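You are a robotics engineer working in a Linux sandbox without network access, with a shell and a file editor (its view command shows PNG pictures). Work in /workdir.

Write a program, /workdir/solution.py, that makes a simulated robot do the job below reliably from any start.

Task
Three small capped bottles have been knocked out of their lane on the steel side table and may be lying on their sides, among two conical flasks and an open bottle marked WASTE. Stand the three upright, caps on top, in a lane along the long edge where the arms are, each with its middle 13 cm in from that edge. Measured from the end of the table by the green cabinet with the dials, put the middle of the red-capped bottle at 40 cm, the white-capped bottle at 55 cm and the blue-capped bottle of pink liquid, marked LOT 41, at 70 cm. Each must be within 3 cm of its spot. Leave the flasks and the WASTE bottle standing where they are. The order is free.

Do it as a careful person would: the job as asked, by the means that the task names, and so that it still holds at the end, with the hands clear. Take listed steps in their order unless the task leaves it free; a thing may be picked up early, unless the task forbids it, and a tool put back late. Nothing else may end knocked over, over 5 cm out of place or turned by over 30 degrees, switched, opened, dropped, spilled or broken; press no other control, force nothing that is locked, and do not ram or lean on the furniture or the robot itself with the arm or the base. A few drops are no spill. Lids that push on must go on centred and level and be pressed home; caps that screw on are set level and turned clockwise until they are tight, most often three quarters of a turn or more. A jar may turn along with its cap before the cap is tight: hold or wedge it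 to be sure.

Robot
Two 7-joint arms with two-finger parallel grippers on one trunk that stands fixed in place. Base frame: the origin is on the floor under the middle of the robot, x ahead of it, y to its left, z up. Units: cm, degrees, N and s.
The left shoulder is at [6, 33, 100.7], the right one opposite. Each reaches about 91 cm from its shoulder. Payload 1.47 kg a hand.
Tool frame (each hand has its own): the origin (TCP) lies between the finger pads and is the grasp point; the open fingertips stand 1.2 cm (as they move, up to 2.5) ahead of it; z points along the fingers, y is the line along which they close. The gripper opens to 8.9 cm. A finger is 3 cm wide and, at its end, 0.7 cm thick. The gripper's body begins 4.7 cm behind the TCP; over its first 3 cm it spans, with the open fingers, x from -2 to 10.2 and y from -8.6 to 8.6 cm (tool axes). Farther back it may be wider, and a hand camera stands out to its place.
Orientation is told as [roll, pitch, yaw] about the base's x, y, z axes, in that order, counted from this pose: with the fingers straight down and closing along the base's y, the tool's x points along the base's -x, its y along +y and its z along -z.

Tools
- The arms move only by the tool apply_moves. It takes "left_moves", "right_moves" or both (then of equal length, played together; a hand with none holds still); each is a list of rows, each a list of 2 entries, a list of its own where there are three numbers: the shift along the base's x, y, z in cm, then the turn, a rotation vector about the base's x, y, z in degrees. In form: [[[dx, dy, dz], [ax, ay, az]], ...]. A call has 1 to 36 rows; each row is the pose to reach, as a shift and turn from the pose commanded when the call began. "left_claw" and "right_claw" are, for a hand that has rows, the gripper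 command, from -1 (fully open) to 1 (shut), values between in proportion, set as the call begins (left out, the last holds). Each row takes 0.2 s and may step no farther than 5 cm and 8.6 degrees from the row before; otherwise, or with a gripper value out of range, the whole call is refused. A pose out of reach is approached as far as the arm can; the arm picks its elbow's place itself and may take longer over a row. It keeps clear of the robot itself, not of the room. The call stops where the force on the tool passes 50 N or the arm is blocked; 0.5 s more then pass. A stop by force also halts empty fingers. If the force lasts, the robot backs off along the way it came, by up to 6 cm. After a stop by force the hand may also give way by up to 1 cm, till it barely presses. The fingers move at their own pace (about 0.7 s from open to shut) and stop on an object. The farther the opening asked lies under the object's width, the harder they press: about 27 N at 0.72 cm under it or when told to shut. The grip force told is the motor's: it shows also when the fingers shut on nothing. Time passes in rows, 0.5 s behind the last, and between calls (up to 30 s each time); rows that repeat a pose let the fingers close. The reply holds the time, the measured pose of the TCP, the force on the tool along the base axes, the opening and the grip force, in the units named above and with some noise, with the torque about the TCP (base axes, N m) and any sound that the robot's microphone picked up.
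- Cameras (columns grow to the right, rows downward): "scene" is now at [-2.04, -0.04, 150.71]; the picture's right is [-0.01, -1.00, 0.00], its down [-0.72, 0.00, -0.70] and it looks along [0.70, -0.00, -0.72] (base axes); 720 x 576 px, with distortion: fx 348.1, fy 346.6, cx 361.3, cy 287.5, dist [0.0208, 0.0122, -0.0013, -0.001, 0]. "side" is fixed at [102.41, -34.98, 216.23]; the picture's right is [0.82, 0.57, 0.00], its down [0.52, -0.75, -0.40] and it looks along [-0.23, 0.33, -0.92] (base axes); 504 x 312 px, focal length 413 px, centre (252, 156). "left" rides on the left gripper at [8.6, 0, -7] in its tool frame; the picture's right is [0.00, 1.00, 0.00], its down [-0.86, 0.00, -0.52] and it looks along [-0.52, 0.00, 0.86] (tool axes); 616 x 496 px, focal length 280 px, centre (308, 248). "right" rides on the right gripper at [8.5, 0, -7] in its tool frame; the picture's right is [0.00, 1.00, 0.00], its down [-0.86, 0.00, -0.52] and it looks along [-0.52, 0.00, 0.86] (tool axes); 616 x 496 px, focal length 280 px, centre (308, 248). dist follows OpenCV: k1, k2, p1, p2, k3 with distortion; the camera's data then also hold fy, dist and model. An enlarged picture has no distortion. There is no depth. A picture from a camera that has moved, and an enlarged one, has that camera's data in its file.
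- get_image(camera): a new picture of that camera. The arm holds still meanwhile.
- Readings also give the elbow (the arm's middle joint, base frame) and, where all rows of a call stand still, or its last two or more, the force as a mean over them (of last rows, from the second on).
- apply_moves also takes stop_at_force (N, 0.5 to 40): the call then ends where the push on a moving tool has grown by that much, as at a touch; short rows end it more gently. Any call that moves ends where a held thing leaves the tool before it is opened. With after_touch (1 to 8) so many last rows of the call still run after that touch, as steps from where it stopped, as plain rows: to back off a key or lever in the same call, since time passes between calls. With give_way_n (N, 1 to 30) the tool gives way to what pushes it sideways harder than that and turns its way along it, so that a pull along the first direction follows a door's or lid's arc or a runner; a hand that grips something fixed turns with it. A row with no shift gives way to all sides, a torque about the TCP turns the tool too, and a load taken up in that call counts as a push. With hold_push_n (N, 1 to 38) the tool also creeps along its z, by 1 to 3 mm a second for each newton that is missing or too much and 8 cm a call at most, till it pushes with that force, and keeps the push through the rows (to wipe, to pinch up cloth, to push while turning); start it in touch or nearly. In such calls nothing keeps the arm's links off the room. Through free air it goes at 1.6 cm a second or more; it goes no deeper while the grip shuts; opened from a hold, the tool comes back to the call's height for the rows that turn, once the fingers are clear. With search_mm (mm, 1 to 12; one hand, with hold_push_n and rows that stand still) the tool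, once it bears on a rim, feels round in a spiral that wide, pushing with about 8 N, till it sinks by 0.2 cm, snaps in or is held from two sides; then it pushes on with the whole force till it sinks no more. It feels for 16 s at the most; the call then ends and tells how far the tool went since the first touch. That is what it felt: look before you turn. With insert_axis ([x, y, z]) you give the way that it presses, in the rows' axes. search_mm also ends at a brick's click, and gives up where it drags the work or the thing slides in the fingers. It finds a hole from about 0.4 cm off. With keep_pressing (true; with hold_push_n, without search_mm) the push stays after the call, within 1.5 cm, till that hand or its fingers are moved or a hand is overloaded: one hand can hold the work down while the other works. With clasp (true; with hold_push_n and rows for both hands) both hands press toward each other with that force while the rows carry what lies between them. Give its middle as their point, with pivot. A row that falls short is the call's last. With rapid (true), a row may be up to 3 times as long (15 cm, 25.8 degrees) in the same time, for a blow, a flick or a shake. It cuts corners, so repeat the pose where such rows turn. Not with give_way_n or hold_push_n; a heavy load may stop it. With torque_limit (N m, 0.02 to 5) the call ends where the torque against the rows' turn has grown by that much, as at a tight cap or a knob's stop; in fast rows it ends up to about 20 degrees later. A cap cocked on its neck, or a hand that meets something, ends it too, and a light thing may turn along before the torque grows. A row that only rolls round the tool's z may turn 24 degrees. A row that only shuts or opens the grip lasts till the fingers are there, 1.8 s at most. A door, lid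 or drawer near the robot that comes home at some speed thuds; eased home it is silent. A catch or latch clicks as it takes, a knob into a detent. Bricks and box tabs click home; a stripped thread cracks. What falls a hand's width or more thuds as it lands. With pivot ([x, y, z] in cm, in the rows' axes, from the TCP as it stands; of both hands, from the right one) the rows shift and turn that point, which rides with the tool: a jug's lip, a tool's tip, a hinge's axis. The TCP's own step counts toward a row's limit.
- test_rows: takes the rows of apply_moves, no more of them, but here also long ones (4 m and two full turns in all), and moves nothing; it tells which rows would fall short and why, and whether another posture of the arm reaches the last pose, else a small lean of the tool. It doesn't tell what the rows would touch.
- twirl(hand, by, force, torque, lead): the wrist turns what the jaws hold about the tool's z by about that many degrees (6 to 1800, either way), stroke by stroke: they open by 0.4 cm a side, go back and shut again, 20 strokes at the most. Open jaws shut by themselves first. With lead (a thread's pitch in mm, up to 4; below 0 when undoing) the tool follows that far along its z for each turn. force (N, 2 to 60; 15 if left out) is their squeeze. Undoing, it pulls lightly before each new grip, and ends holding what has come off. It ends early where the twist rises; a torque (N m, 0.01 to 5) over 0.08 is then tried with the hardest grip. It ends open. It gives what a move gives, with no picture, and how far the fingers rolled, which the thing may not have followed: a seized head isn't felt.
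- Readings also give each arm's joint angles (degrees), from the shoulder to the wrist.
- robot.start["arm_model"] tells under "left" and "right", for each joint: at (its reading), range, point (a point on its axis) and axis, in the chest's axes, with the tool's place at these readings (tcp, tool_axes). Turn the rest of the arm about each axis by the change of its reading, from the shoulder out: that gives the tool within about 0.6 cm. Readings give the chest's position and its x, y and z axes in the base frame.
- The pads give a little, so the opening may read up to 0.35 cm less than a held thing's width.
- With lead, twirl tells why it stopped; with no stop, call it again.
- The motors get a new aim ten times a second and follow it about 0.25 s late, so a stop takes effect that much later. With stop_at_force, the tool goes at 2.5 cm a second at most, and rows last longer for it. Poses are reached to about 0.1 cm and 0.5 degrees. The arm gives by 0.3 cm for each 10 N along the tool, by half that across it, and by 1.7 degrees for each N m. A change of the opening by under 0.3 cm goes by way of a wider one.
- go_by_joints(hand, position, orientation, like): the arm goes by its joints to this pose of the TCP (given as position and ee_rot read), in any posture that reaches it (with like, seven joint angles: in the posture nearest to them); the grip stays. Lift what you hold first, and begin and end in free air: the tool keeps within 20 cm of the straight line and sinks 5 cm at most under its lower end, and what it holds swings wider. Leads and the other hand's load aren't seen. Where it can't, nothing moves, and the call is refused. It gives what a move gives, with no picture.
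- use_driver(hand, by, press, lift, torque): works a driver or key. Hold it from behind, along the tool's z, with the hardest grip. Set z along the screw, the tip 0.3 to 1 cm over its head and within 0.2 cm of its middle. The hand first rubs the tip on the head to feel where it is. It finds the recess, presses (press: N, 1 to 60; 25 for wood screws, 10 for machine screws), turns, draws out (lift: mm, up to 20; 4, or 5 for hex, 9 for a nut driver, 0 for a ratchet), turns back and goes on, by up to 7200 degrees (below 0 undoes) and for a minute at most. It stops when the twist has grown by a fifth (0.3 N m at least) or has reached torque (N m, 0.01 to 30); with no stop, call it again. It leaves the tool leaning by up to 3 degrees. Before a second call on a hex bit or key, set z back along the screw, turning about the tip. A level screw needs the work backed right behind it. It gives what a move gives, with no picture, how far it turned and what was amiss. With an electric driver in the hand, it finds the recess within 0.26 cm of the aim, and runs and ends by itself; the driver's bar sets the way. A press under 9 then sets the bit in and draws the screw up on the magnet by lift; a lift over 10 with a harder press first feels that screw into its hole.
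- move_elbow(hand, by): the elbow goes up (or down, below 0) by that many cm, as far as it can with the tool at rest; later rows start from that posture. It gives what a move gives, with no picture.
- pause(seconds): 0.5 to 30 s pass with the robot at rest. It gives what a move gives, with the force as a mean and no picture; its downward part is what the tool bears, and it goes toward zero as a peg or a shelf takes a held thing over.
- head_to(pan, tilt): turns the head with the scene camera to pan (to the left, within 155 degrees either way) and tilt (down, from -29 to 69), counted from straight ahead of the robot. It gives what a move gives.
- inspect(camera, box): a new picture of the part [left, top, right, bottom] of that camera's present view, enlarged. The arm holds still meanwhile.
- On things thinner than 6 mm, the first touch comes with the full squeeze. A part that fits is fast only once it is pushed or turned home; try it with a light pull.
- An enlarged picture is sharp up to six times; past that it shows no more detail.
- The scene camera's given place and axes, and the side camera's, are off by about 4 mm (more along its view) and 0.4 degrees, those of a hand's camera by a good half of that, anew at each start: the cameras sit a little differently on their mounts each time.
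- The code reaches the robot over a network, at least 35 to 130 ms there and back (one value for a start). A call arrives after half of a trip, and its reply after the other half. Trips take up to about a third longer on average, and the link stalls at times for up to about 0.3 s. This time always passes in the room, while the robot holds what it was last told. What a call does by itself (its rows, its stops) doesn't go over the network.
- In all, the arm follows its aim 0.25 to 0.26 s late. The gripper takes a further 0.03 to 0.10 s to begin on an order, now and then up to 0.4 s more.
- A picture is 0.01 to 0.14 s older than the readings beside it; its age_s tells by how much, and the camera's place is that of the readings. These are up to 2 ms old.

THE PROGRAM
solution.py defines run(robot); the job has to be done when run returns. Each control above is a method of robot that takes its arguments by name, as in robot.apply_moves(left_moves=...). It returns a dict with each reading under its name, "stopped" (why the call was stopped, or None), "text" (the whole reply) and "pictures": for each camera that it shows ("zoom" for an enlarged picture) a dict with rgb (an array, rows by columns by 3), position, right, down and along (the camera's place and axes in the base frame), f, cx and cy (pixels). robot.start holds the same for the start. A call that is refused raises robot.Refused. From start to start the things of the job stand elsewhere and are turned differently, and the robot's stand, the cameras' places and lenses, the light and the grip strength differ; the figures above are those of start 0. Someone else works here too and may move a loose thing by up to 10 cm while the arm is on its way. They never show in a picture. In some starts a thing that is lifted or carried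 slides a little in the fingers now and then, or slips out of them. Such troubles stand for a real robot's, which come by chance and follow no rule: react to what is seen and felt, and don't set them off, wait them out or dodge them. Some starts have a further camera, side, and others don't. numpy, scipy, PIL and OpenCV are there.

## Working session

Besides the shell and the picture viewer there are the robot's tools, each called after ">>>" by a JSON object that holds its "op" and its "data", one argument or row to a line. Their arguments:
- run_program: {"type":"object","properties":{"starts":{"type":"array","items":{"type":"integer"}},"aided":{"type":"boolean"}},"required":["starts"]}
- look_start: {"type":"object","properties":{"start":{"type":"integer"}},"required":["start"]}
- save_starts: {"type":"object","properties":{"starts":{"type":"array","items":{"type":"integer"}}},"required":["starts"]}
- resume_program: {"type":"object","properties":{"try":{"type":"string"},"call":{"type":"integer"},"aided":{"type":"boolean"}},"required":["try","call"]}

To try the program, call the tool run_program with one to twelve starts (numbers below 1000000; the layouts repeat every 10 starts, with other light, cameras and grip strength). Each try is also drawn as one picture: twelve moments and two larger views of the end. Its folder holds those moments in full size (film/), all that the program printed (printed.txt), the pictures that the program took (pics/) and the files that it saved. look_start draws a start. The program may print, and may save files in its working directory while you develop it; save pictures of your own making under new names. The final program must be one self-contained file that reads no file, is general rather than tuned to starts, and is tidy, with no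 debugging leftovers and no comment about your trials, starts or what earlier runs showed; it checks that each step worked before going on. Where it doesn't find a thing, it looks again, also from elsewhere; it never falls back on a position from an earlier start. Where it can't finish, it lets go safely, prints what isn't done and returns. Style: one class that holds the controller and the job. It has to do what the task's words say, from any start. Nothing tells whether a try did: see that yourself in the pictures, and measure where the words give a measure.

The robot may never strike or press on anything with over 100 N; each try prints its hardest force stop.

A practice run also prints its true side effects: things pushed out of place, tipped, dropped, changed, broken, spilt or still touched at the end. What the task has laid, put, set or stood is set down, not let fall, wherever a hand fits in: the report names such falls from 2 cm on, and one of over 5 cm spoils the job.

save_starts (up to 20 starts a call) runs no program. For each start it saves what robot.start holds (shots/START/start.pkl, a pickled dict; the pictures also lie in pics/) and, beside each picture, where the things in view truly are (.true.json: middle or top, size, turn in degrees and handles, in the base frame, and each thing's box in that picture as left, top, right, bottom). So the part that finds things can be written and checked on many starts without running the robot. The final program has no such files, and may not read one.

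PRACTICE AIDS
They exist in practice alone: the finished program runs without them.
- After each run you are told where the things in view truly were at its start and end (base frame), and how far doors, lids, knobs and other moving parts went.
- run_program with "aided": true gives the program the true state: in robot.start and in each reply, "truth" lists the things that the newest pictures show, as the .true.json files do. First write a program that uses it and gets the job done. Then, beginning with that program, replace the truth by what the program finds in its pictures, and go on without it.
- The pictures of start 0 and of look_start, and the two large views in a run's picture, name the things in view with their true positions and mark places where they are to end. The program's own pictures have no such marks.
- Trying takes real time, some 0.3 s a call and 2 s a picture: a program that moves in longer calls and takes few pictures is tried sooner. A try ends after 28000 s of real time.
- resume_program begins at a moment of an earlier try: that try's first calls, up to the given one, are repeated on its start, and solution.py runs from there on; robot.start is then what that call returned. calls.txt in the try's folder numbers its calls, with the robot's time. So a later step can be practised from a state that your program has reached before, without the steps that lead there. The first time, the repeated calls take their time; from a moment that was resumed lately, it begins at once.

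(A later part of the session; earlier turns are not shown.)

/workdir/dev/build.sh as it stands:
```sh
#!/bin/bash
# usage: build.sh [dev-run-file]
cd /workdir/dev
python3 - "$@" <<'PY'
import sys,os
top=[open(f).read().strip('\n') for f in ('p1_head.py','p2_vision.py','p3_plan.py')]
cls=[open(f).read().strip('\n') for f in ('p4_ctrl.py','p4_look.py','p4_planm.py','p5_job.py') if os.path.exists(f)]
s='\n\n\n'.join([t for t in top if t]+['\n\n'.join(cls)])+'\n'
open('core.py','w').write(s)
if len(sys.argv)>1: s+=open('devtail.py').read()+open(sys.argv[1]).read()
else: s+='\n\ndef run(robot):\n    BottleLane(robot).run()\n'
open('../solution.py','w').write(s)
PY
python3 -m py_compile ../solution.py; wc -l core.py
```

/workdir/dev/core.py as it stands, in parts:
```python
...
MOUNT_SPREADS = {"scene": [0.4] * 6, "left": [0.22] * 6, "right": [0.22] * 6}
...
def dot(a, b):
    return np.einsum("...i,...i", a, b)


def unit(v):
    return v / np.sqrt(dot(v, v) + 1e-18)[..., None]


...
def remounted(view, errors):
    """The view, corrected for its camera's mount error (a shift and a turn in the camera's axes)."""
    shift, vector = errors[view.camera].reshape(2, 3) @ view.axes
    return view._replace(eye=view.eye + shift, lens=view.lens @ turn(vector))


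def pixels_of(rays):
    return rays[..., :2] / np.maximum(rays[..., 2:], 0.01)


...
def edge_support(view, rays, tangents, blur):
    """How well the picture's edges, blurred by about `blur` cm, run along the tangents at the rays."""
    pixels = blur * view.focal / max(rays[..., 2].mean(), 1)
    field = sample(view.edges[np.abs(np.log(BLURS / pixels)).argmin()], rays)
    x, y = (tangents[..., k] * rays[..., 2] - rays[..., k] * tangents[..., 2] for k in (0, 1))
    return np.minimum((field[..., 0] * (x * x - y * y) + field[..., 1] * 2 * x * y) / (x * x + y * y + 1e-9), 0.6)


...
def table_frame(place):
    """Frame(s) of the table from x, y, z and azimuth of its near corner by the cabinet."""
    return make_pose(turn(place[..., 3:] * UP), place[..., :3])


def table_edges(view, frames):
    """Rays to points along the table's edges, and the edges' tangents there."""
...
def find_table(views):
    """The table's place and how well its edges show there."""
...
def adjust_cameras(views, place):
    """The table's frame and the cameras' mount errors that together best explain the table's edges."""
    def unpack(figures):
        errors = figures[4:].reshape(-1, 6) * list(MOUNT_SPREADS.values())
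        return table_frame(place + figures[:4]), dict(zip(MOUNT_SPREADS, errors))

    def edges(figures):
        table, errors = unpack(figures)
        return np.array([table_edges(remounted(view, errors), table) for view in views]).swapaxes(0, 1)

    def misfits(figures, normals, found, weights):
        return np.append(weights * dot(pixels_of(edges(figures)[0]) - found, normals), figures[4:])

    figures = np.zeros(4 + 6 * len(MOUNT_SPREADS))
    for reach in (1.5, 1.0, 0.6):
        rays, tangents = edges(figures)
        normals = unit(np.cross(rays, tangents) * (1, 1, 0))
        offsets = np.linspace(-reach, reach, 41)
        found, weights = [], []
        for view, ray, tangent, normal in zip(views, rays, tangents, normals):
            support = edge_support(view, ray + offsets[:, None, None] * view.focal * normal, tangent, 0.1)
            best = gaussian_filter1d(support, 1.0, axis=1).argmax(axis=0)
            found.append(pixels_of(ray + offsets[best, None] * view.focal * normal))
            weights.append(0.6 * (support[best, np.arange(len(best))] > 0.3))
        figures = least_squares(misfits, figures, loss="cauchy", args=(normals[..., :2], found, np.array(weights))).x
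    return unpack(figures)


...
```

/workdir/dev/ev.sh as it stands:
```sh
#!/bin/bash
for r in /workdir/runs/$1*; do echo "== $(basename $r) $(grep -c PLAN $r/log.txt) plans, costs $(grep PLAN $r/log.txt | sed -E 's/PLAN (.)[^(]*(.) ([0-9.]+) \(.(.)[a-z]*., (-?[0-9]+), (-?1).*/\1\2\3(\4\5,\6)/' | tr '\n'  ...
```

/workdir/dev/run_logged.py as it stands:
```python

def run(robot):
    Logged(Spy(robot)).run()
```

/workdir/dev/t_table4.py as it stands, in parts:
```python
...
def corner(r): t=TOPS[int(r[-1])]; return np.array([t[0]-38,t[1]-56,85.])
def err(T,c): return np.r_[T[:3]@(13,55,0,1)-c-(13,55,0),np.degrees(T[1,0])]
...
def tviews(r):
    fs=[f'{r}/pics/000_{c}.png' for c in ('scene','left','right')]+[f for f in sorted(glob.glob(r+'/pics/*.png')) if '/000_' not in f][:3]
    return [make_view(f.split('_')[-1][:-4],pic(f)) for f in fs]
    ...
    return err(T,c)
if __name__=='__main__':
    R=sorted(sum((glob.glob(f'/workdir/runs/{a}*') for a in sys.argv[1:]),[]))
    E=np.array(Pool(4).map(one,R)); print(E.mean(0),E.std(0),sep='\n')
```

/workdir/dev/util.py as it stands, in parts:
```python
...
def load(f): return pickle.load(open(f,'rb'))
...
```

```bash
cd /workdir/dev; ls ../runs | cut -c1-3 | uniq -c | tr '\n' ' '; cat > t_table5.py <<'E'
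from t_table4 import *
def adjust(views, place, spreads, w, robust_prior):
    def unpack(figures):
        errors = figures[4:].reshape(-1, 6) * spreads
        return table_frame(place + figures[:4]), dict(zip(MOUNT_SPREADS, errors))
    def edges(figures):
        table, errors = unpack(figures)
        return np.array([table_edges(remounted(view, errors), table) for view in views]).swapaxes(0, 1)
    def misfits(figures, normals, found, weights):
        r=weights * dot(pixels_of(edges(figures)[0]) - found, normals)
        if robust_prior: return np.append(r, figures[4:])
        return np.append(w*np.arctan(r), figures[4:])
    figures = np.zeros(4 + 6 * len(MOUNT_SPREADS))
    for reach in (1.5, 1.0, 0.6):
        rays, tangents = edges(figures)
        normals = unit(np.cross(rays, tangents) * (1, 1, 0))
        offsets = np.linspace(-reach, reach, 41)
        found, weights = [], []
        for view, ray, tangent, normal in zip(views, rays, tangents, normals):
            support = edge_support(view, ray + offsets[:, None, None] * view.focal * normal, tangent, 0.1)
            best = gaussian_filter1d(support, 1.0, axis=1).argmax(axis=0)
            found.append(pixels_of(ray + offsets[best, None] * view.focal * normal))
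            weights.append(0.6 * (support[best, np.arange(len(best))] > 0.3))
        figures = least_squares(misfits, figures, loss="cauchy" if robust_prior else "linear", args=(normals[..., :2], found, np.array(weights))).x
    return unpack(figures)
def sp(a): return np.outer([1,.55,.55],[.4,.4,a,.4,.4,.4])
V={'old':(sp(.4),1,True),'g1':(sp(.4),1,False),'g.5':(sp(.4),.5,False),'g.3':(sp(.4),.3,False),'g.5a.7':(sp(.7),.5,False)}
def one(r):
    cv2.setNumThreads(1)
    v=tviews(r); c=corner(r); f=r+'/coarse2.pkl'
    if not os.path.exists(f): pickle.dump(find_table(v),open(f,'wb'))
    p,sc=load(f)
    out={k:adjust(v,p,*a) for k,a in V.items()}
    pickle.dump(out,open(r+'/variants.pkl','wb'))
    E=[err(table_frame(p),c)]+[err(T,c) for T,e in out.values()]
    print(r[14:].ljust(16),np.array(E)[:,2],flush=True)
    return E
if __name__=='__main__':
    R=sorted(sum((glob.glob(f'/workdir/runs/{a}*') for a in sys.argv[1:]),[]))
    E=np.array(Pool(2).map(one,R,1))
    for i,k in enumerate(['coarse',*V]): print(k.ljust(8),'mean',E[:,i].mean(0),'sd',E[:,i].std(0),'max',np.abs(E[:,i]).max(0))
E
OMP_NUM_THREADS=1 timeout 570 python3 t_table5.py 017 018 019 020 2>&1 | tail -50
```

```text
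      1 002       1 003       2 004       4 005       6 008       2 009       2 010      12 011      10 012       4 013      10 014       8 015       6 016      12 017      12 018      12 019       1 020 017_start118907  [-0.1   0.19  0.15  0.12  0.11  0.14]
017_start107896  [-0.25  0.03  0.04  0.03  0.01  0.  ]
017_start130129  [-0.1  -0.16 -0.16 -0.1  -0.08 -0.16]
017_start129018  [-0.25 -0.15 -0.01  0.02  0.    0.  ]
017_start352345  [-0.25  0.01 -0.12 -0.19 -0.24 -0.13]
017_start241234  [-0.15 -0.21 -0.05 -0.01 -0.02 -0.07]
017_start41230   [-0.15 -0.43 -0.25 -0.24 -0.23 -0.24]
017_start52341   [-0.15  0.39  0.08 -0.14 -0.08  0.03]
017_start63452   [-0.1  -0.19 -0.06  0.02  0.02 -0.02]
017_start74563   [0.15 0.04 0.14 0.17 0.15 0.12]
017_start85674   [0.25 0.07 0.08 0.13 0.16 0.1 ]
017_start96785   [-0.1   0.31  0.19  0.14  0.12  0.18]
018_start374187  [-0.1   0.31  0.19  0.12  0.04  0.18]
018_start29012   [ 0.   -0.34 -0.12 -0.03  0.01 -0.09]
018_start463456  [-0.15  0.18  0.18  0.19  0.2   0.17]
018_start463076  [-0.1  -0.07 -0.16 -0.17 -0.18 -0.17]
018_start552965  [0.35 0.27 0.34 0.34 0.36 0.33]
018_start574567  [ 0.    0.22  0.11  0.05 -0.    0.09]
018_start685678  [-0.05 -0.08  0.02  0.03  0.02  0.02]
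018_start641854  [-0.1  -0.45  0.01  0.12  0.16  0.02]
018_start796789  [-0.25 -0.28 -0.17 -0.2  -0.27 -0.2 ]
018_start730123  [ 0.1  -0.43  0.03  0.1   0.06  0.06]
018_start807890  [ 0.15 -0.28 -0.08  0.02  0.01  0.04]
018_start918901  [0.1  0.37 0.26 0.15 0.11 0.24]
019_start150210  [-0.15 -0.35 -0.02  0.01  0.01 -0.04]
019_start170320  [0.1  0.14 0.15 0.18 0.19 0.12]
019_start261321  [ 0.15 -1.07  0.18  0.16  0.16  0.18]
019_start281431  [ 0.05  0.46  0.19  0.06 -0.03  0.18]
019_start372432  [ 0.   -0.1  -0.    0.08  0.1   0.03]
019_start483543  [ 0.   -0.17  0.12  0.16  0.18  0.11]
019_start49109   [0.55 0.   0.18 0.23 0.25 0.21]
019_start594654  [ 0.   -0.3  -0.17 -0.09 -0.06 -0.15]
019_start605765  [-0.25  0.09  0.08  0.03  0.01  0.05]
019_start716876  [0.05 0.32 0.37 0.37 0.36 0.36]
019_start827987  [0.1  0.51 0.5  0.46 0.4  0.49]
019_start938098  [0.15 0.11 0.15 0.2  0.18 0.14]
020_start261321  [0.15 0.09 0.15 0.14 0.13 0.14]
coarse   mean [ 0.05 -0.11 -0.01 -0.01] sd [0.15 0.33 0.18 0.16] max [0.36 1.35 0.55 0.4 ]
old      mean [ 0.1  -0.11 -0.03  0.07] sd [0.18 0.12 0.31 0.09] max [0.75 0.39 1.07 0.24]
g1       mean [ 0.01 -0.08  0.07  0.05] sd [0.09 0.1  0.16 0.08] max [0.29 0.24 0.5  0.21]
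g.5      mean [-0.   -0.06  0.07  0.01] sd [0.09 0.11 0.15 0.08] max [0.28 0.25 0.46 0.13]
g.3      mean [-0.   -0.05  0.06 -0.  ] sd [0.1  0.14 0.15 0.08] max [0.29 0.45 0.4  0.2 ]
g.5a.7   mean [ 0.01 -0.05  0.07  0.01] sd [0.09 0.11 0.16 0.08] max [0.31 0.23 0.49 0.13]
```

```bash
cd /workdir/dev; python3 - <<'E'
s=open('p2_vision.py').read()
old="""        return np.append(weights * dot(pixels_of(edges(figures)[0]) - found, normals), figures[4:])
"""
new="""        across = dot(pixels_of(edges(figures)[0]) - found, normals)
        return np.append(0.5 * np.arctan(0.6 * across[shown]), figures[4:])     # stray edges count for little
"""
assert old in s; s=s.replace(old,new)
for old,new in [
 ("def misfits(figures, normals, found, weights):","def misfits(figures, normals, found, shown):"),
 ("        found, weights = [], []\n","        found, shown = [], []\n"),
 ("weights.append(0.6 * (support[best, np.arange(len(best))] > 0.3))","shown.append(support[best, np.arange(len(best))] > 0.3)"),
 ('least_squares(misfits, figures, loss="cauchy", args=(normals[..., :2], found, np.array(weights))).x','least_squares(misfits, figures, args=(normals[..., :2], found, np.array(shown))).x')]:
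    assert old in s,old; s=s.replace(old,new)
open('p2_vision.py','w').write(s)
E
./build.sh run_logged.py; grep -n -A32 "^def adjust_cameras" core.py; rm -f ../runs/00*/coarse.pkl ../runs/01[0-6]*/coarse.pkl; OMP_NUM_THREADS=1 timeout 570 python3 t_table4.py 011 012 013 014 015 016 2>&1 | cut -c1-90
```

```text
972 core.py
347:def adjust_cameras(views, place):
348-    """The table's frame and the cameras' mount errors that together best explain the table's edges."""
349-    def unpack(figures):
350-        errors = figures[4:].reshape(-1, 6) * list(MOUNT_SPREADS.values())
351-        return table_frame(place + figures[:4]), dict(zip(MOUNT_SPREADS, errors))
352-
353-    def edges(figures):
354-        table, errors = unpack(figures)
355-        return np.array([table_edges(remounted(view, errors), table) for view in views]).swapaxes(0, 1)
356-
357-    def misfits(figures, normals, found, shown):
358-        across = dot(pixels_of(edges(figures)[0]) - found, normals)
359-        return np.append(0.5 * np.arctan(0.6 * across[shown]), figures[4:])     # stray edges count for little
360-
361-    figures = np.zeros(4 + 6 * len(MOUNT_SPREADS))
362-    for reach in (1.5, 1.0, 0.6):
363-        rays, tangents = edges(figures)
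364-        normals = unit(np.cross(rays, tangents) * (1, 1, 0))
365-        offsets = np.linspace(-reach, reach, 41)
366-        found, shown = [], []
367-        for view, ray, tangent, normal in zip(views, rays, tangents, normals):
368-            support = edge_support(view, ray + offsets[:, None, None] * view.focal * normal, tangent, 0.1)
369-            best = gaussian_filter1d(support, 1.0, axis=1).argmax(axis=0)
370-            found.append(pixels_of(ray + offsets[best, None] * view.focal * normal))
371-            shown.append(support[best, np.arange(len(best))] > 0.3)
372-        figures = least_squares(misfits, figures, args=(normals[..., :2], found, np.array(shown))).x
373-    return unpack(figures)
374-
375-
376-def best_match(views, name, trials, spacing, slides, pivot):
377-    """The best of the trial places, improved by shifts along `slides` and turns about `pivot`, and its score."""
378-    def score(places, _=None):
379-        return sum(likeness(view, name, places, 0.4 * spacing) for view in views)
011_start28      [ 0.25 -0.2  -0.25  0.  ] 0.29 -> [ 0.09 -0.22 -0.2  -0.03] [-0.1 -0.1 -0
011_start4043    [ 0.15 -0.73  0.15  0.1 ] 0.31 -> [-0.02 -0.04  0.01 -0.03] [-0.1 -0.   0
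012_start1110    [ 0.1  -0.32 -0.1  -0.1 ] 0.28 -> [ 0.08 -0.12 -0.08  0.05] [-0.1 -0.2  0
011_start12      [ 0.14 -0.17  0.5  -0.3 ] 0.24 -> [-0.02 -0.09  0.07  0.06] [ 0.1  0.2  0
011_start6045    [-0.1  0.   0.1  0. ] 0.29 -> [-0.11  0.09  0.24 -0.02] [ 0.  -0.4 -0.1 -
011_start29      [-0.11  0.02  0.1  -0.15] 0.32 -> [-0.05 -0.09  0.13 -0.09] [ 0.1 -0.2  0
011_start21      [ 0.   -0.23  0.15  0.1 ] 0.3 -> [-0.14 -0.    0.22 -0.01] [-0.  -0.   0.
012_start1213    [ 0.36 -0.22  0.    0.15] 0.34 -> [ 0.12 -0.17  0.05  0.08] [-0.  -0.1  0
011_start7       [-0.    1.24  0.   -0.05] 0.29 -> [-0.02 -0.02  0.08 -0.01] [ 0.2 -0.3  0
011_start30      [-0.    0.08  0.   -0.1 ] 0.33 -> [-0.01  0.1  -0.05 -0.05] [ 0.1 -0.1  0
011_start24      [-0.01 -0.21 -0.1  -0.25] 0.27 -> [ 0.01 -0.25  0.17 -0.03] [-0.1 -0.4  0
012_start201     [-0.15  0.08  0.15 -0.1 ] 0.31 -> [-0.13 -0.    0.38 -0.04] [-0.  -0.2  0
011_start8047    [-0.   -0.02 -0.15 -0.1 ] 0.27 -> [ 0.03 -0.12  0.15 -0.03] [ 0.1 -0.5  0
011_start35      [ 0.16  0.13 -0.1   0.15] 0.32 -> [0.12 0.07 0.18 0.2 ] [-0.  -0.2  0.3 -
011_start26      [ 0.05  0.04 -0.5  -0.05] 0.26 -> [ 0.13 -0.23 -0.07  0.11] [ 0.1 -0.4  0
012_start302     [ 0.26 -0.04  0.35  0.25] 0.31 -> [ 0.1   0.01 -0.    0.02] [ 0.1  0.1  0
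014_start1516    [ 0.15 -0.12  0.1  -0.1 ] 0.3 -> [ 0.05 -0.17  0.01 -0.1 ] [ 0.1 -0.2  0.
012_start404     [ 0.24  0.07 -0.25 -0.35] 0.3 -> [ 0.11 -0.05 -0.1  -0.05] [-0.  -0.1  0.
013_start505     [-0.25 -0.08 -0.4   0.1 ] 0.27 -> [-0.09 -0.12  0.14  0.12] [ 0.  -0.4  0
012_start808     [ 0.14 -0.88  0.1  -0.15] 0.3 -> [-0.01  0.16  0.07 -0.15] [-0.2 -0.1 -0.
014_start1617    [-0.    0.08  0.15 -0.1 ] 0.33 -> [-0.16  0.05  0.2   0.04] [ 0.   0.1 -0
012_start505     [-0.25 -0.08 -0.4   0.1 ] 0.27 -> [-0.09 -0.12  0.14  0.12] [ 0.  -0.4 -0
013_start606     [-0.01  0.37  0.35 -0.15] 0.29 -> [-0.07  0.15  0.27 -0.17] [ 0.1 -0.   0
012_start909     [ 0.1  0.5 -0.5  0. ] 0.25 -> [-0.05 -0.08  0.23  0.01] [ 0.  -0.4  0.5 -
014_start1718    [ 0.06  0.31 -0.05  0.25] 0.29 -> [ 0.01 -0.16  0.27  0.01] [ 0.1 -0.1  0
014_start1314    [ 0.24  0.02  0.1  -0.15] 0.29 -> [ 0.09 -0.05  0.15 -0.02] [-0.1 -0.2  0
013_start201     [-0.15  0.08  0.15 -0.1 ] 0.31 -> [-0.11 -0.03  0.39  0.01] [-0.  -0.3  0
012_start606     [ 0.09  0.34  0.35 -0.25] 0.29 -> [-0.11  0.12  0.28 -0.17] [ 0.1 -0.   0
014_start1819    [ 0.41 -0.27  0.1   0.35] 0.31 -> [ 0.   -0.1  -0.04  0.12] [-0.1  0.2 -0
014_start1415    [-0.01  0.09 -0.15 -0.25] 0.34 -> [-0.06  0.13  0.01 -0.08] [-0.  -0.2  0
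013_start404     [ 0.09 -0.06 -0.1  -0.25] 0.3 -> [ 0.11 -0.09 -0.12 -0.07] [ 0.  -0.1  0.
012_start707     [ 0.35  0.48  0.3  -0.1 ] 0.28 -> [ 0.11  0.18 -0.03 -0.05] [ 0.   0.1  0
014_start1920    [-0.15 -0.04  0.15  0.05] 0.33 -> [-0.18  0.15  0.25 -0.09] [-0.  -0.2  0
016_start1617    [-0.    0.23  0.15 -0.1 ] 0.33 -> [-0.15  0.04  0.2   0.02] [ 0.1  0.1 -0
015_start3000    [-0.   -0.36  0.25 -0.05] 0.29 -> [ 0.02 -0.22  0.29 -0.08] [-0.1 -0.3  0
015_start3005    [ 0.1  -0.25  0.    0.  ] 0.3 -> [0.06 0.01 0.07 0.01] [-0.1 -0.3  0.5  0
014_start2021    [ 0.15  0.75 -0.15  0.  ] 0.3 -> [ 0.04  0.06 -0.12  0.06] [ 0.1 -0.1  0.
016_start2122    [ 0.31 -0.15 -0.15  0.2 ] 0.32 -> [ 0.12 -0.28 -0.09  0.2 ] [ 0.1 -0.1 -0
015_start3001    [ 0.01 -0.12  0.15  0.15] 0.3 -> [ 0.09 -0.11  0.28 -0.01] [-0.  -0.1  0.
015_start3007    [0.   0.05 0.15 0.  ] 0.29 -> [-0.13 -0.07  0.15  0.08] [ 0.2 -0.1  0.2  
014_start2122    [ 0.31 -0.15 -0.05  0.2 ] 0.32 -> [ 0.12 -0.28 -0.1   0.23] [ 0.1 -0.1 -0
016_start3001    [ 0.   -0.08  0.15  0.1 ] 0.3 -> [ 0.08 -0.11  0.25  0.  ] [-0.  -0.1  0.
015_start3002    [ 0.01 -0.19 -0.4   0.25] 0.25 -> [-0.   -0.14 -0.02  0.06] [ 0.  -0.2 -0
015_start3008    [ 0.35 -0.32 -0.1  -0.1 ] 0.31 -> [ 0.17 -0.25 -0.09  0.04] [ 0.1 -0.1 -0
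014_start2223    [ 0.26 -0.09 -0.1   0.25] 0.3 -> [ 0.18  0.09 -0.32  0.03] [ 0.   0.   0.
015_start3004    [-0.3   0.   -0.25  0.  ] 0.27 -> [-0.06  0.03  0.06  0.07] [-0.  -0.2  0
015_start3009    [ 0.1  -0.35  0.4   0.  ] 0.3 -> [ 0.04 -0.08  0.11 -0.04] [-0.  -0.2  0.
016_start3005    [ 0.1  -0.24  0.    0.05] 0.3 -> [ 0.02 -0.01  0.1   0.01] [-0.1 -0.3  0.
016_start3103    [ 0.15 -0.07 -0.15 -0.1 ] 0.29 -> [ 0.17 -0.16 -0.2   0.03] [ 0.1 -0.  -0
016_start3106    [ 0.11 -0.12  0.15  0.15] 0.32 -> [-0.07 -0.02  0.16  0.1 ] [-0.   0.   0
[ 0.01 -0.05  0.08  0.01]
[0.1  0.12 0.16 0.09]
```

>>> {"op": "run_program", "data": {
  "starts": [311110,322221,333332,344443,355554,366665,377776,388887,399998,411119,422225,433337]
}}

```text
start 311110: the program ran to its end; ended at 133 s after 91 calls; force stops 0; side effects: none; picture: runs/021_start311110/film.png
truly, at the start (base frame, cm): pure water bottle middle [62.9, -1.6, 88.1], turned 91.0 degrees; side table top top [85.0, 0.0, 85.0], turned 180.0 degrees; sample bottle middle [66.4, 16.5, 87.8], turned 90.0 degrees; standard bottle middle [63.1, -17.6, 87.8], turned 90.0 degrees; bottle cap middle [58.1, -17.6, 87.8], turned 90.0 degrees; bottle cap middle [57.1, -1.6, 88.1], turned 91.0 degrees
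truly, at the end (base frame, cm): pure water bottle middle [60.2, -1.1, 91.4], turned -116.0 degrees; side table top top [85.0, 0.0, 85.0], turned 180.0 degrees; sample bottle middle [60.1, 14.2, 90.6], turned -119.0 degrees; standard bottle middle [60.2, -15.9, 90.6], turned 26.0 degrees; bottle cap middle [60.2, -15.9, 95.7], turned 26.0 degrees; bottle cap middle [60.1, 14.2, 95.7], turned -119.0 degrees; bottle cap middle [60.2, -1.1, 97.2], turned -116.0 degrees; conical flask middle [73.1, -17.1, 92.2], turned -178.0 degrees; conical flask middle [76.2, 17.0, 92.2], turned 180.0 degrees

start 322221: the program ran to its end; ended at 170 s after 125 calls; force stops 0; side effects: none; picture: runs/021_start322221/film.png
truly, at the start (base frame, cm): pure water bottle middle [70.3, 11.6, 88.1], turned 91.0 degrees; side table top top [85.0, 5.0, 85.0], turned 180.0 degrees; sample bottle middle [73.8, 28.6, 87.8], turned 90.0 degrees; standard bottle middle [70.5, -4.8, 87.8], turned 90.0 degrees; bottle cap middle [64.5, 11.5, 88.1], turned 91.0 degrees
truly, at the end (base frame, cm): pure water bottle middle [60.2, 3.8, 91.4], turned -141.0 degrees; side table top top [85.0, 5.0, 85.0], turned 180.0 degrees; sample bottle middle [60.1, 19.0, 90.6], turned -119.0 degrees; standard bottle middle [60.2, -10.9, 90.6], turned 90.0 degrees; bottle cap middle [60.1, 19.0, 95.7], turned -119.0 degrees; bottle cap middle [60.2, -10.9, 95.7], turned 90.0 degrees; bottle cap middle [60.2, 3.8, 97.2], turned -141.0 degrees

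start 333332: the program ran to its end; ended at 135 s after 91 calls; force stops 0; side effects: none; picture: runs/021_start333332/film.png
truly, at the start (base frame, cm): pure water bottle middle [63.5, -1.5, 88.1], turned 91.0 degrees; side table top top [85.0, 0.0, 85.0], turned 180.0 degrees; sample bottle middle [67.0, 16.5, 87.8], turned 90.0 degrees; standard bottle middle [63.7, -17.6, 87.8], turned 90.0 degrees; bottle cap middle [62.0, 16.5, 87.8], turned 90.0 degrees; bottle cap middle [57.7, -1.5, 88.1], turned 91.0 degrees
truly, at the end (base frame, cm): pure water bottle middle [60.2, -1.3, 91.4], turned 20.0 degrees; side table top top [85.0, 0.0, 85.0], turned 180.0 degrees; sample bottle middle [60.4, 14.2, 90.6], turned -115.0 degrees; standard bottle middle [60.2, -16.1, 90.6], turned 27.0 degrees; bottle cap middle [60.2, -16.1, 95.7], turned 27.0 degrees; bottle cap middle [60.4, 14.2, 95.7], turned -115.0 degrees; bottle cap middle [60.2, -1.3, 97.2], turned 20.0 degrees; conical flask middle [73.5, -17.0, 92.2], turned 180.0 degrees; conical flask middle [76.8, 17.0, 92.2], turned 180.0 degrees

start 344443: the program ran to its end; ended at 132 s after 90 calls; force stops 0; side effects: none; picture: runs/021_start344443/film.png
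truly, at the start (base frame, cm): pure water bottle middle [66.9, -1.2, 88.1], turned 91.0 degrees; side table top top [85.0, 0.0, 85.0], turned 180.0 degrees; sample bottle middle [70.3, 16.6, 87.8], turned 90.0 degrees; standard bottle middle [67.1, -17.6, 87.8], turned 90.0 degrees
truly, at the end (base frame, cm): pure water bottle middle [60.2, -0.4, 91.4], turned -124.0 degrees; side table top top [85.0, 0.0, 85.0], turned 180.0 degrees; sample bottle middle [60.4, 14.2, 90.6], turned -113.0 degrees; standard bottle middle [60.3, -16.3, 90.6], turned 86.0 degrees; bottle cap middle [60.3, -16.3, 95.7], turned 86.0 degrees; bottle cap middle [60.4, 14.2, 95.7], turned -113.0 degrees; bottle cap middle [60.2, -0.4, 97.2], turned -124.0 degrees; conical flask middle [76.9, -17.0, 92.2], turned 180.0 degrees

start 355554: the program ran to its end; ended at 148 s after 95 calls; force stops 0; side effects: none; picture: runs/021_start355554/film.png
truly, at the start (base frame, cm): pure water bottle middle [70.3, -13.8, 88.1], turned 91.0 degrees; side table top top [85.0, 0.0, 85.0], turned 180.0 degrees; sample bottle middle [73.8, 2.1, 87.7], turned 88.0 degrees; standard bottle middle [70.5, -31.8, 87.8], turned 90.0 degrees
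truly, at the end (base frame, cm): pure water bottle middle [60.1, -1.6, 91.4], turned 96.0 degrees; side table top top [85.0, 0.0, 85.0], turned 180.0 degrees; sample bottle middle [60.1, 13.9, 90.6], turned -105.0 degrees; standard bottle middle [59.9, -16.2, 90.6], turned -20.0 degrees; bottle cap middle [59.9, -16.2, 95.7], turned -20.0 degrees; bottle cap middle [60.1, 13.9, 95.7], turned -105.0 degrees; bottle cap middle [60.1, -1.6, 97.2], turned 96.0 degrees; conical flask middle [80.4, -31.2, 92.2], turned 180.0 degrees

start 366665: the program ran to its end; ended at 131 s after 93 calls; force stops 0; side effects: none; picture: runs/021_start366665/film.png
truly, at the start (base frame, cm): pure water bottle middle [75.3, -14.0, 88.1], turned 91.0 degrees; side table top top [90.0, 5.0, 85.0], turned 180.0 degrees; sample bottle middle [78.8, 3.7, 87.7], turned 88.0 degrees; standard bottle middle [75.5, -30.2, 87.8], turned 90.0 degrees
truly, at the end (base frame, cm): pure water bottle middle [65.0, 4.0, 91.4], turned 15.0 degrees; side table top top [90.0, 5.0, 85.0], turned 180.0 degrees; sample bottle middle [64.9, 18.4, 90.6], turned -105.0 degrees; standard bottle middle [65.1, -10.9, 90.6], turned 67.0 degrees; bottle cap middle [64.9, 18.4, 95.7], turned -105.0 degrees; bottle cap middle [65.1, -10.9, 95.7], turned 67.0 degrees; bottle cap middle [65.0, 4.0, 97.2], turned 15.0 degrees

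start 377776: the program ran to its end; ended at 142 s after 96 calls; force stops 0; side effects: none; picture: runs/021_start377776/film.png
truly, at the start (base frame, cm): pure water bottle middle [70.3, -12.2, 88.1], turned 91.0 degrees; side table top top [85.0, -5.0, 85.0], turned 180.0 degrees; sample bottle middle [73.7, 4.5, 87.8], turned 90.0 degrees; standard bottle middle [70.5, -29.1, 87.8], turned 91.0 degrees; bottle cap middle [64.5, -12.3, 88.1], turned 91.0 degrees
truly, at the end (base frame, cm): pure water bottle middle [59.9, -5.7, 91.4], turned 91.0 degrees; side table top top [85.0, -5.0, 85.0], turned 180.0 degrees; sample bottle middle [60.2, 9.6, 90.6], turned -119.0 degrees; standard bottle middle [60.2, -20.7, 90.6], turned -14.0 degrees; bottle cap middle [60.2, -20.7, 95.7], turned -14.0 degrees; bottle cap middle [60.2, 9.6, 95.7], turned -119.0 degrees; bottle cap middle [59.9, -5.7, 97.2], turned 91.0 degrees; conical flask middle [80.4, -29.1, 92.2], turned 179.0 degrees

start 388887: the program ran to its end; ended at 135 s after 92 calls; force stops 0; side effects: none; picture: runs/021_start388887/film.png
truly, at the start (base frame, cm): pure water bottle middle [75.3, -8.8, 88.1], turned 91.0 degrees; side table top top [90.0, 5.0, 85.0], turned 180.0 degrees; sample bottle middle [78.8, 7.5, 87.8], turned 90.0 degrees; standard bottle middle [75.5, -26.7, 87.8], turned 90.0 degrees
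truly, at the end (base frame, cm): pure water bottle middle [65.1, 3.8, 91.4], turned 68.0 degrees; side table top top [90.0, 5.0, 85.0], turned 180.0 degrees; sample bottle middle [65.1, 19.0, 90.6], turned -105.0 degrees; standard bottle middle [65.2, -10.9, 90.6], turned 81.0 degrees; bottle cap middle [65.1, 19.0, 95.7], turned -105.0 degrees; bottle cap middle [65.2, -10.9, 95.7], turned 81.0 degrees; bottle cap middle [65.1, 3.8, 97.2], turned 68.0 degrees

start 399998: the program ran to its end; ended at 199 s after 149 calls; force stops 0; side effects: none; picture: runs/021_start399998/film.png
truly, at the start (base frame, cm): pure water bottle middle [70.3, -9.7, 88.1], turned 91.0 degrees; side table top top [85.0, 0.0, 85.0], turned 180.0 degrees; sample bottle middle [73.8, 6.9, 87.7], turned 88.0 degrees; standard bottle middle [70.5, -27.1, 87.8], turned 90.0 degrees
truly, at the end (base frame, cm): pure water bottle middle [60.2, -1.2, 91.4], turned 75.0 degrees; side table top top [85.0, 0.0, 85.0], turned 180.0 degrees; sample bottle middle [60.2, 14.1, 90.6], turned -121.0 degrees; standard bottle middle [60.1, -16.2, 90.6], turned 148.0 degrees; bottle cap middle [60.1, -16.2, 95.7], turned 148.0 degrees; bottle cap middle [60.2, 14.1, 95.7], turned -121.0 degrees; bottle cap middle [60.2, -1.2, 97.2], turned 75.0 degrees; conical flask middle [80.4, -26.5, 92.2], turned 180.0 degrees

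start 411119: the program ran to its end; ended at 132 s after 92 calls; force stops 0; side effects: none; picture: runs/021_start411119/film.png
truly, at the start (base frame, cm): pure water bottle middle [75.3, -5.2, 88.1], turned 91.0 degrees; side table top top [90.0, 0.0, 85.0], turned -180.0 degrees; sample bottle middle [78.8, 8.3, 87.8], turned 90.0 degrees; standard bottle middle [75.5, -21.2, 87.8], turned 90.0 degrees
truly, at the end (base frame, cm): pure water bottle middle [65.0, -0.9, 91.4], turned 17.0 degrees; side table top top [90.0, 0.0, 85.0], turned -180.0 degrees; sample bottle middle [65.0, 14.0, 90.6], turned 164.0 degrees; standard bottle middle [65.0, -15.9, 90.6], turned 83.0 degrees; bottle cap middle [65.0, -15.9, 95.7], turned 83.0 degrees; bottle cap middle [65.0, 14.0, 95.7], turned 164.0 degrees; bottle cap middle [65.0, -0.9, 97.2], turned 17.0 degrees

start 422225: the program ran to its end; ended at 131 s after 93 calls; force stops 0; side effects: none; picture: runs/021_start422225/film.png
truly, at the start (base frame, cm): pure water bottle middle [75.3, -14.0, 88.1], turned 91.0 degrees; side table top top [90.0, 5.0, 85.0], turned 180.0 degrees; sample bottle middle [78.8, 3.7, 87.7], turned 88.0 degrees; standard bottle middle [75.5, -30.2, 87.8], turned 90.0 degrees
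truly, at the end (base frame, cm): pure water bottle middle [64.9, 4.1, 91.4], turned 44.0 degrees; side table top top [90.0, 5.0, 85.0], turned 180.0 degrees; sample bottle middle [64.9, 19.0, 90.6], turned -104.0 degrees; standard bottle middle [65.1, -10.8, 90.6], turned 66.0 degrees; bottle cap middle [64.9, 19.0, 95.7], turned -104.0 degrees; bottle cap middle [65.1, -10.8, 95.7], turned 66.0 degrees; bottle cap middle [64.9, 4.1, 97.2], turned 44.0 degrees

start 433337: the program ran to its end; ended at 141 s after 92 calls; force stops 0; side effects: none; picture: runs/021_start433337/film.png
truly, at the start (base frame, cm): pure water bottle middle [75.3, -8.7, 88.1], turned 91.0 degrees; side table top top [90.0, 5.0, 85.0], turned -180.0 degrees; sample bottle middle [78.8, 7.6, 87.8], turned 90.0 degrees; standard bottle middle [75.5, -26.7, 87.8], turned 90.0 degrees
truly, at the end (base frame, cm): pure water bottle middle [64.9, 3.7, 91.4], turned 62.0 degrees; side table top top [90.0, 5.0, 85.0], turned -180.0 degrees; sample bottle middle [64.9, 18.0, 90.6], turned -100.0 degrees; standard bottle middle [64.8, -11.0, 90.6], turned 80.0 degrees; bottle cap middle [64.9, 18.0, 95.7], turned -100.0 degrees; bottle cap middle [64.8, -11.0, 95.7], turned 80.0 degrees; bottle cap middle [64.9, 3.7, 97.2], turned 62.0 degrees
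```

```bash
cd /workdir/dev; ./ev.sh 021; grep -h TABLE ../runs/021*/log.txt; for n in white flask waste; do echo $n $(grep -h "SEEN survey" ../runs/021*/log.txt | tr ';' '\n' | grep $n | awk '{print $NF}' | sort -n | head -8 | tr '\n' ' '); done
```

```text
== 021_start311110 3 plans, costs r^4.2(r25,1) w^1.1(l25,1) b^1.9(l25,1)  touches 3 heads 1 elbows 0
== 021_start322221 4 plans, costs r^1.6(r25,1) w^1.6(l25,1) b^6.0(l25,1) b^1.7(l15,1)  touches 4 heads 1 elbows 0
EVENT slid [-0.03 -2.33 -2.06] 25.6
EVENT aside ('blue[59.1, 19.1, 87.9][-0.5, -0.87, 0.0]', np.float64(0.4))
EVENT failure ('blue', 'left', 25, 1)
== 021_start333332 3 plans, costs b^1.9(l25,1) w^1.2(r25,1) r^4.5(r25,1)  touches 3 heads 1 elbows 0
== 021_start344443 3 plans, costs r^2.1(r25,1) w^1.3(l25,1) b^2.0(l25,1)  touches 3 heads 1 elbows 0
EVENT moved flask[82.5, 17.2, 92.0]^
== 021_start355554 3 plans, costs b^2.0(l25,1) w^2.7(r25,1) r^9.4(r25,1)  touches 3 heads 1 elbows 0
EVENT slid [ 0.58 -0.01 -0.32] 6.9
== 021_start366665 3 plans, costs b^2.9(l25,1) w^3.9(r25,1) r^9.6(r25,1)  touches 3 heads 1 elbows 0
== 021_start377776 3 plans, costs b^1.8(l25,1) w^2.0(r25,1) r^9.0(r25,1)  touches 3 heads 1 elbows 0
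EVENT slid [ 0.02 -0.05 -0.33] 4.8
EVENT slid [ 0.02  0.25 -0.34] 4.9
== 021_start388887 3 plans, costs b^2.7(l25,1) w^3.1(r25,1) r^7.1(r25,1)  touches 3 heads 1 elbows 0
EVENT off [0.2  0.68 0.27] 7.5
== 021_start399998 5 plans, costs b^2.0(l25,1) w^2.2(r25,1) r^7.1(r25,1) r^1.8(r35,1) r^1.7(r15,1)  touches 4 heads 1 elbows 0
  test_rows right hand would fall short: row 6, 7, 8 (row 6: the arm is stretched; short by 1.3 cm and 0.0 degrees; another posture of the arm reaches the last pose)
EVENT failure ('red', 'right', 25, 1)
EVENT slid [-0.44  3.66 -2.48] 35.1
EVENT aside ('red[59.1, -16.1, 87.6][-0.5, 0.87, 0.0]', np.float64(0.4))
EVENT failure ('red', 'right', 35, 1)
  117.9 apply r [65.7, -21.7, 94.2] w 0.0 g 22.1 Fz 1.2 J [3, 43, 5, 59, 10, 92, -136] E [29, -32, 119] !! stopped in row 3 (right hand): the held thing left the tool; the commanded pose is now the measured one
  119.2 apply r [67.3, -23.2, 99.6] w 0.0 g 22.3 Fz -0.2 J [2, 58, 6, 23, 8, 112, -133] E [34, -31, 112] !! right hand out of reach, approached as far as the arm can: row 4 (row 4: the arm is stretched; short by 1.3 cm and 0.0 degrees)
== 021_start411119 3 plans, costs b^2.5(l25,1) w^2.6(r25,1) r^5.1(r25,1)  touches 3 heads 1 elbows 0
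== 021_start422225 3 plans, costs b^2.9(l25,1) w^4.0(r25,1) r^10.0(r25,1)  touches 3 heads 1 elbows 0
== 021_start433337 3 plans, costs b^2.9(l25,1) w^2.9(r25,1) r^6.3(r25,1)  touches 3 heads 1 elbows 0
EVENT off [ 0.96 -0.54 -0.39] 0.1
EVENT slid [-0.24  0.12 -1.18] 1.1
TABLE (array([ 47.1 , -55.98,  85.02]), np.float64(-0.04))
TABLE (array([ 47.25, -50.92,  85.08]), np.float64(0.09))
TABLE (array([ 47.24, -56.14,  84.84]), np.float64(-0.0))
TABLE (array([ 47.24, -56.07,  84.73]), np.float64(-0.02))
TABLE (array([ 47.16, -56.34,  84.77]), np.float64(0.07))
TABLE (array([ 52.06, -51.22,  85.22]), np.float64(0.13))
TABLE (array([ 47.04, -60.79,  85.14]), np.float64(-0.0))
TABLE (array([ 52.24, -50.96,  84.91]), np.float64(0.09))
TABLE (array([ 46.97, -56.08,  84.84]), np.float64(-0.14))
TABLE (array([ 51.92, -56.05,  85.11]), np.float64(-0.03))
TABLE (array([ 52.08, -51.04,  85.11]), np.float64(0.1))
TABLE (array([ 51.52, -51.51,  85.32]), np.float64(-0.28))
white 0.32 0.32 0.33 0.33 0.34 0.34 0.34 0.34
flask 0.21 0.21 0.22 0.22 0.24 0.24 0.25 0.25
waste 0.29 0.32 0.32 0.32 0.33 0.33 0.33 0.33
```

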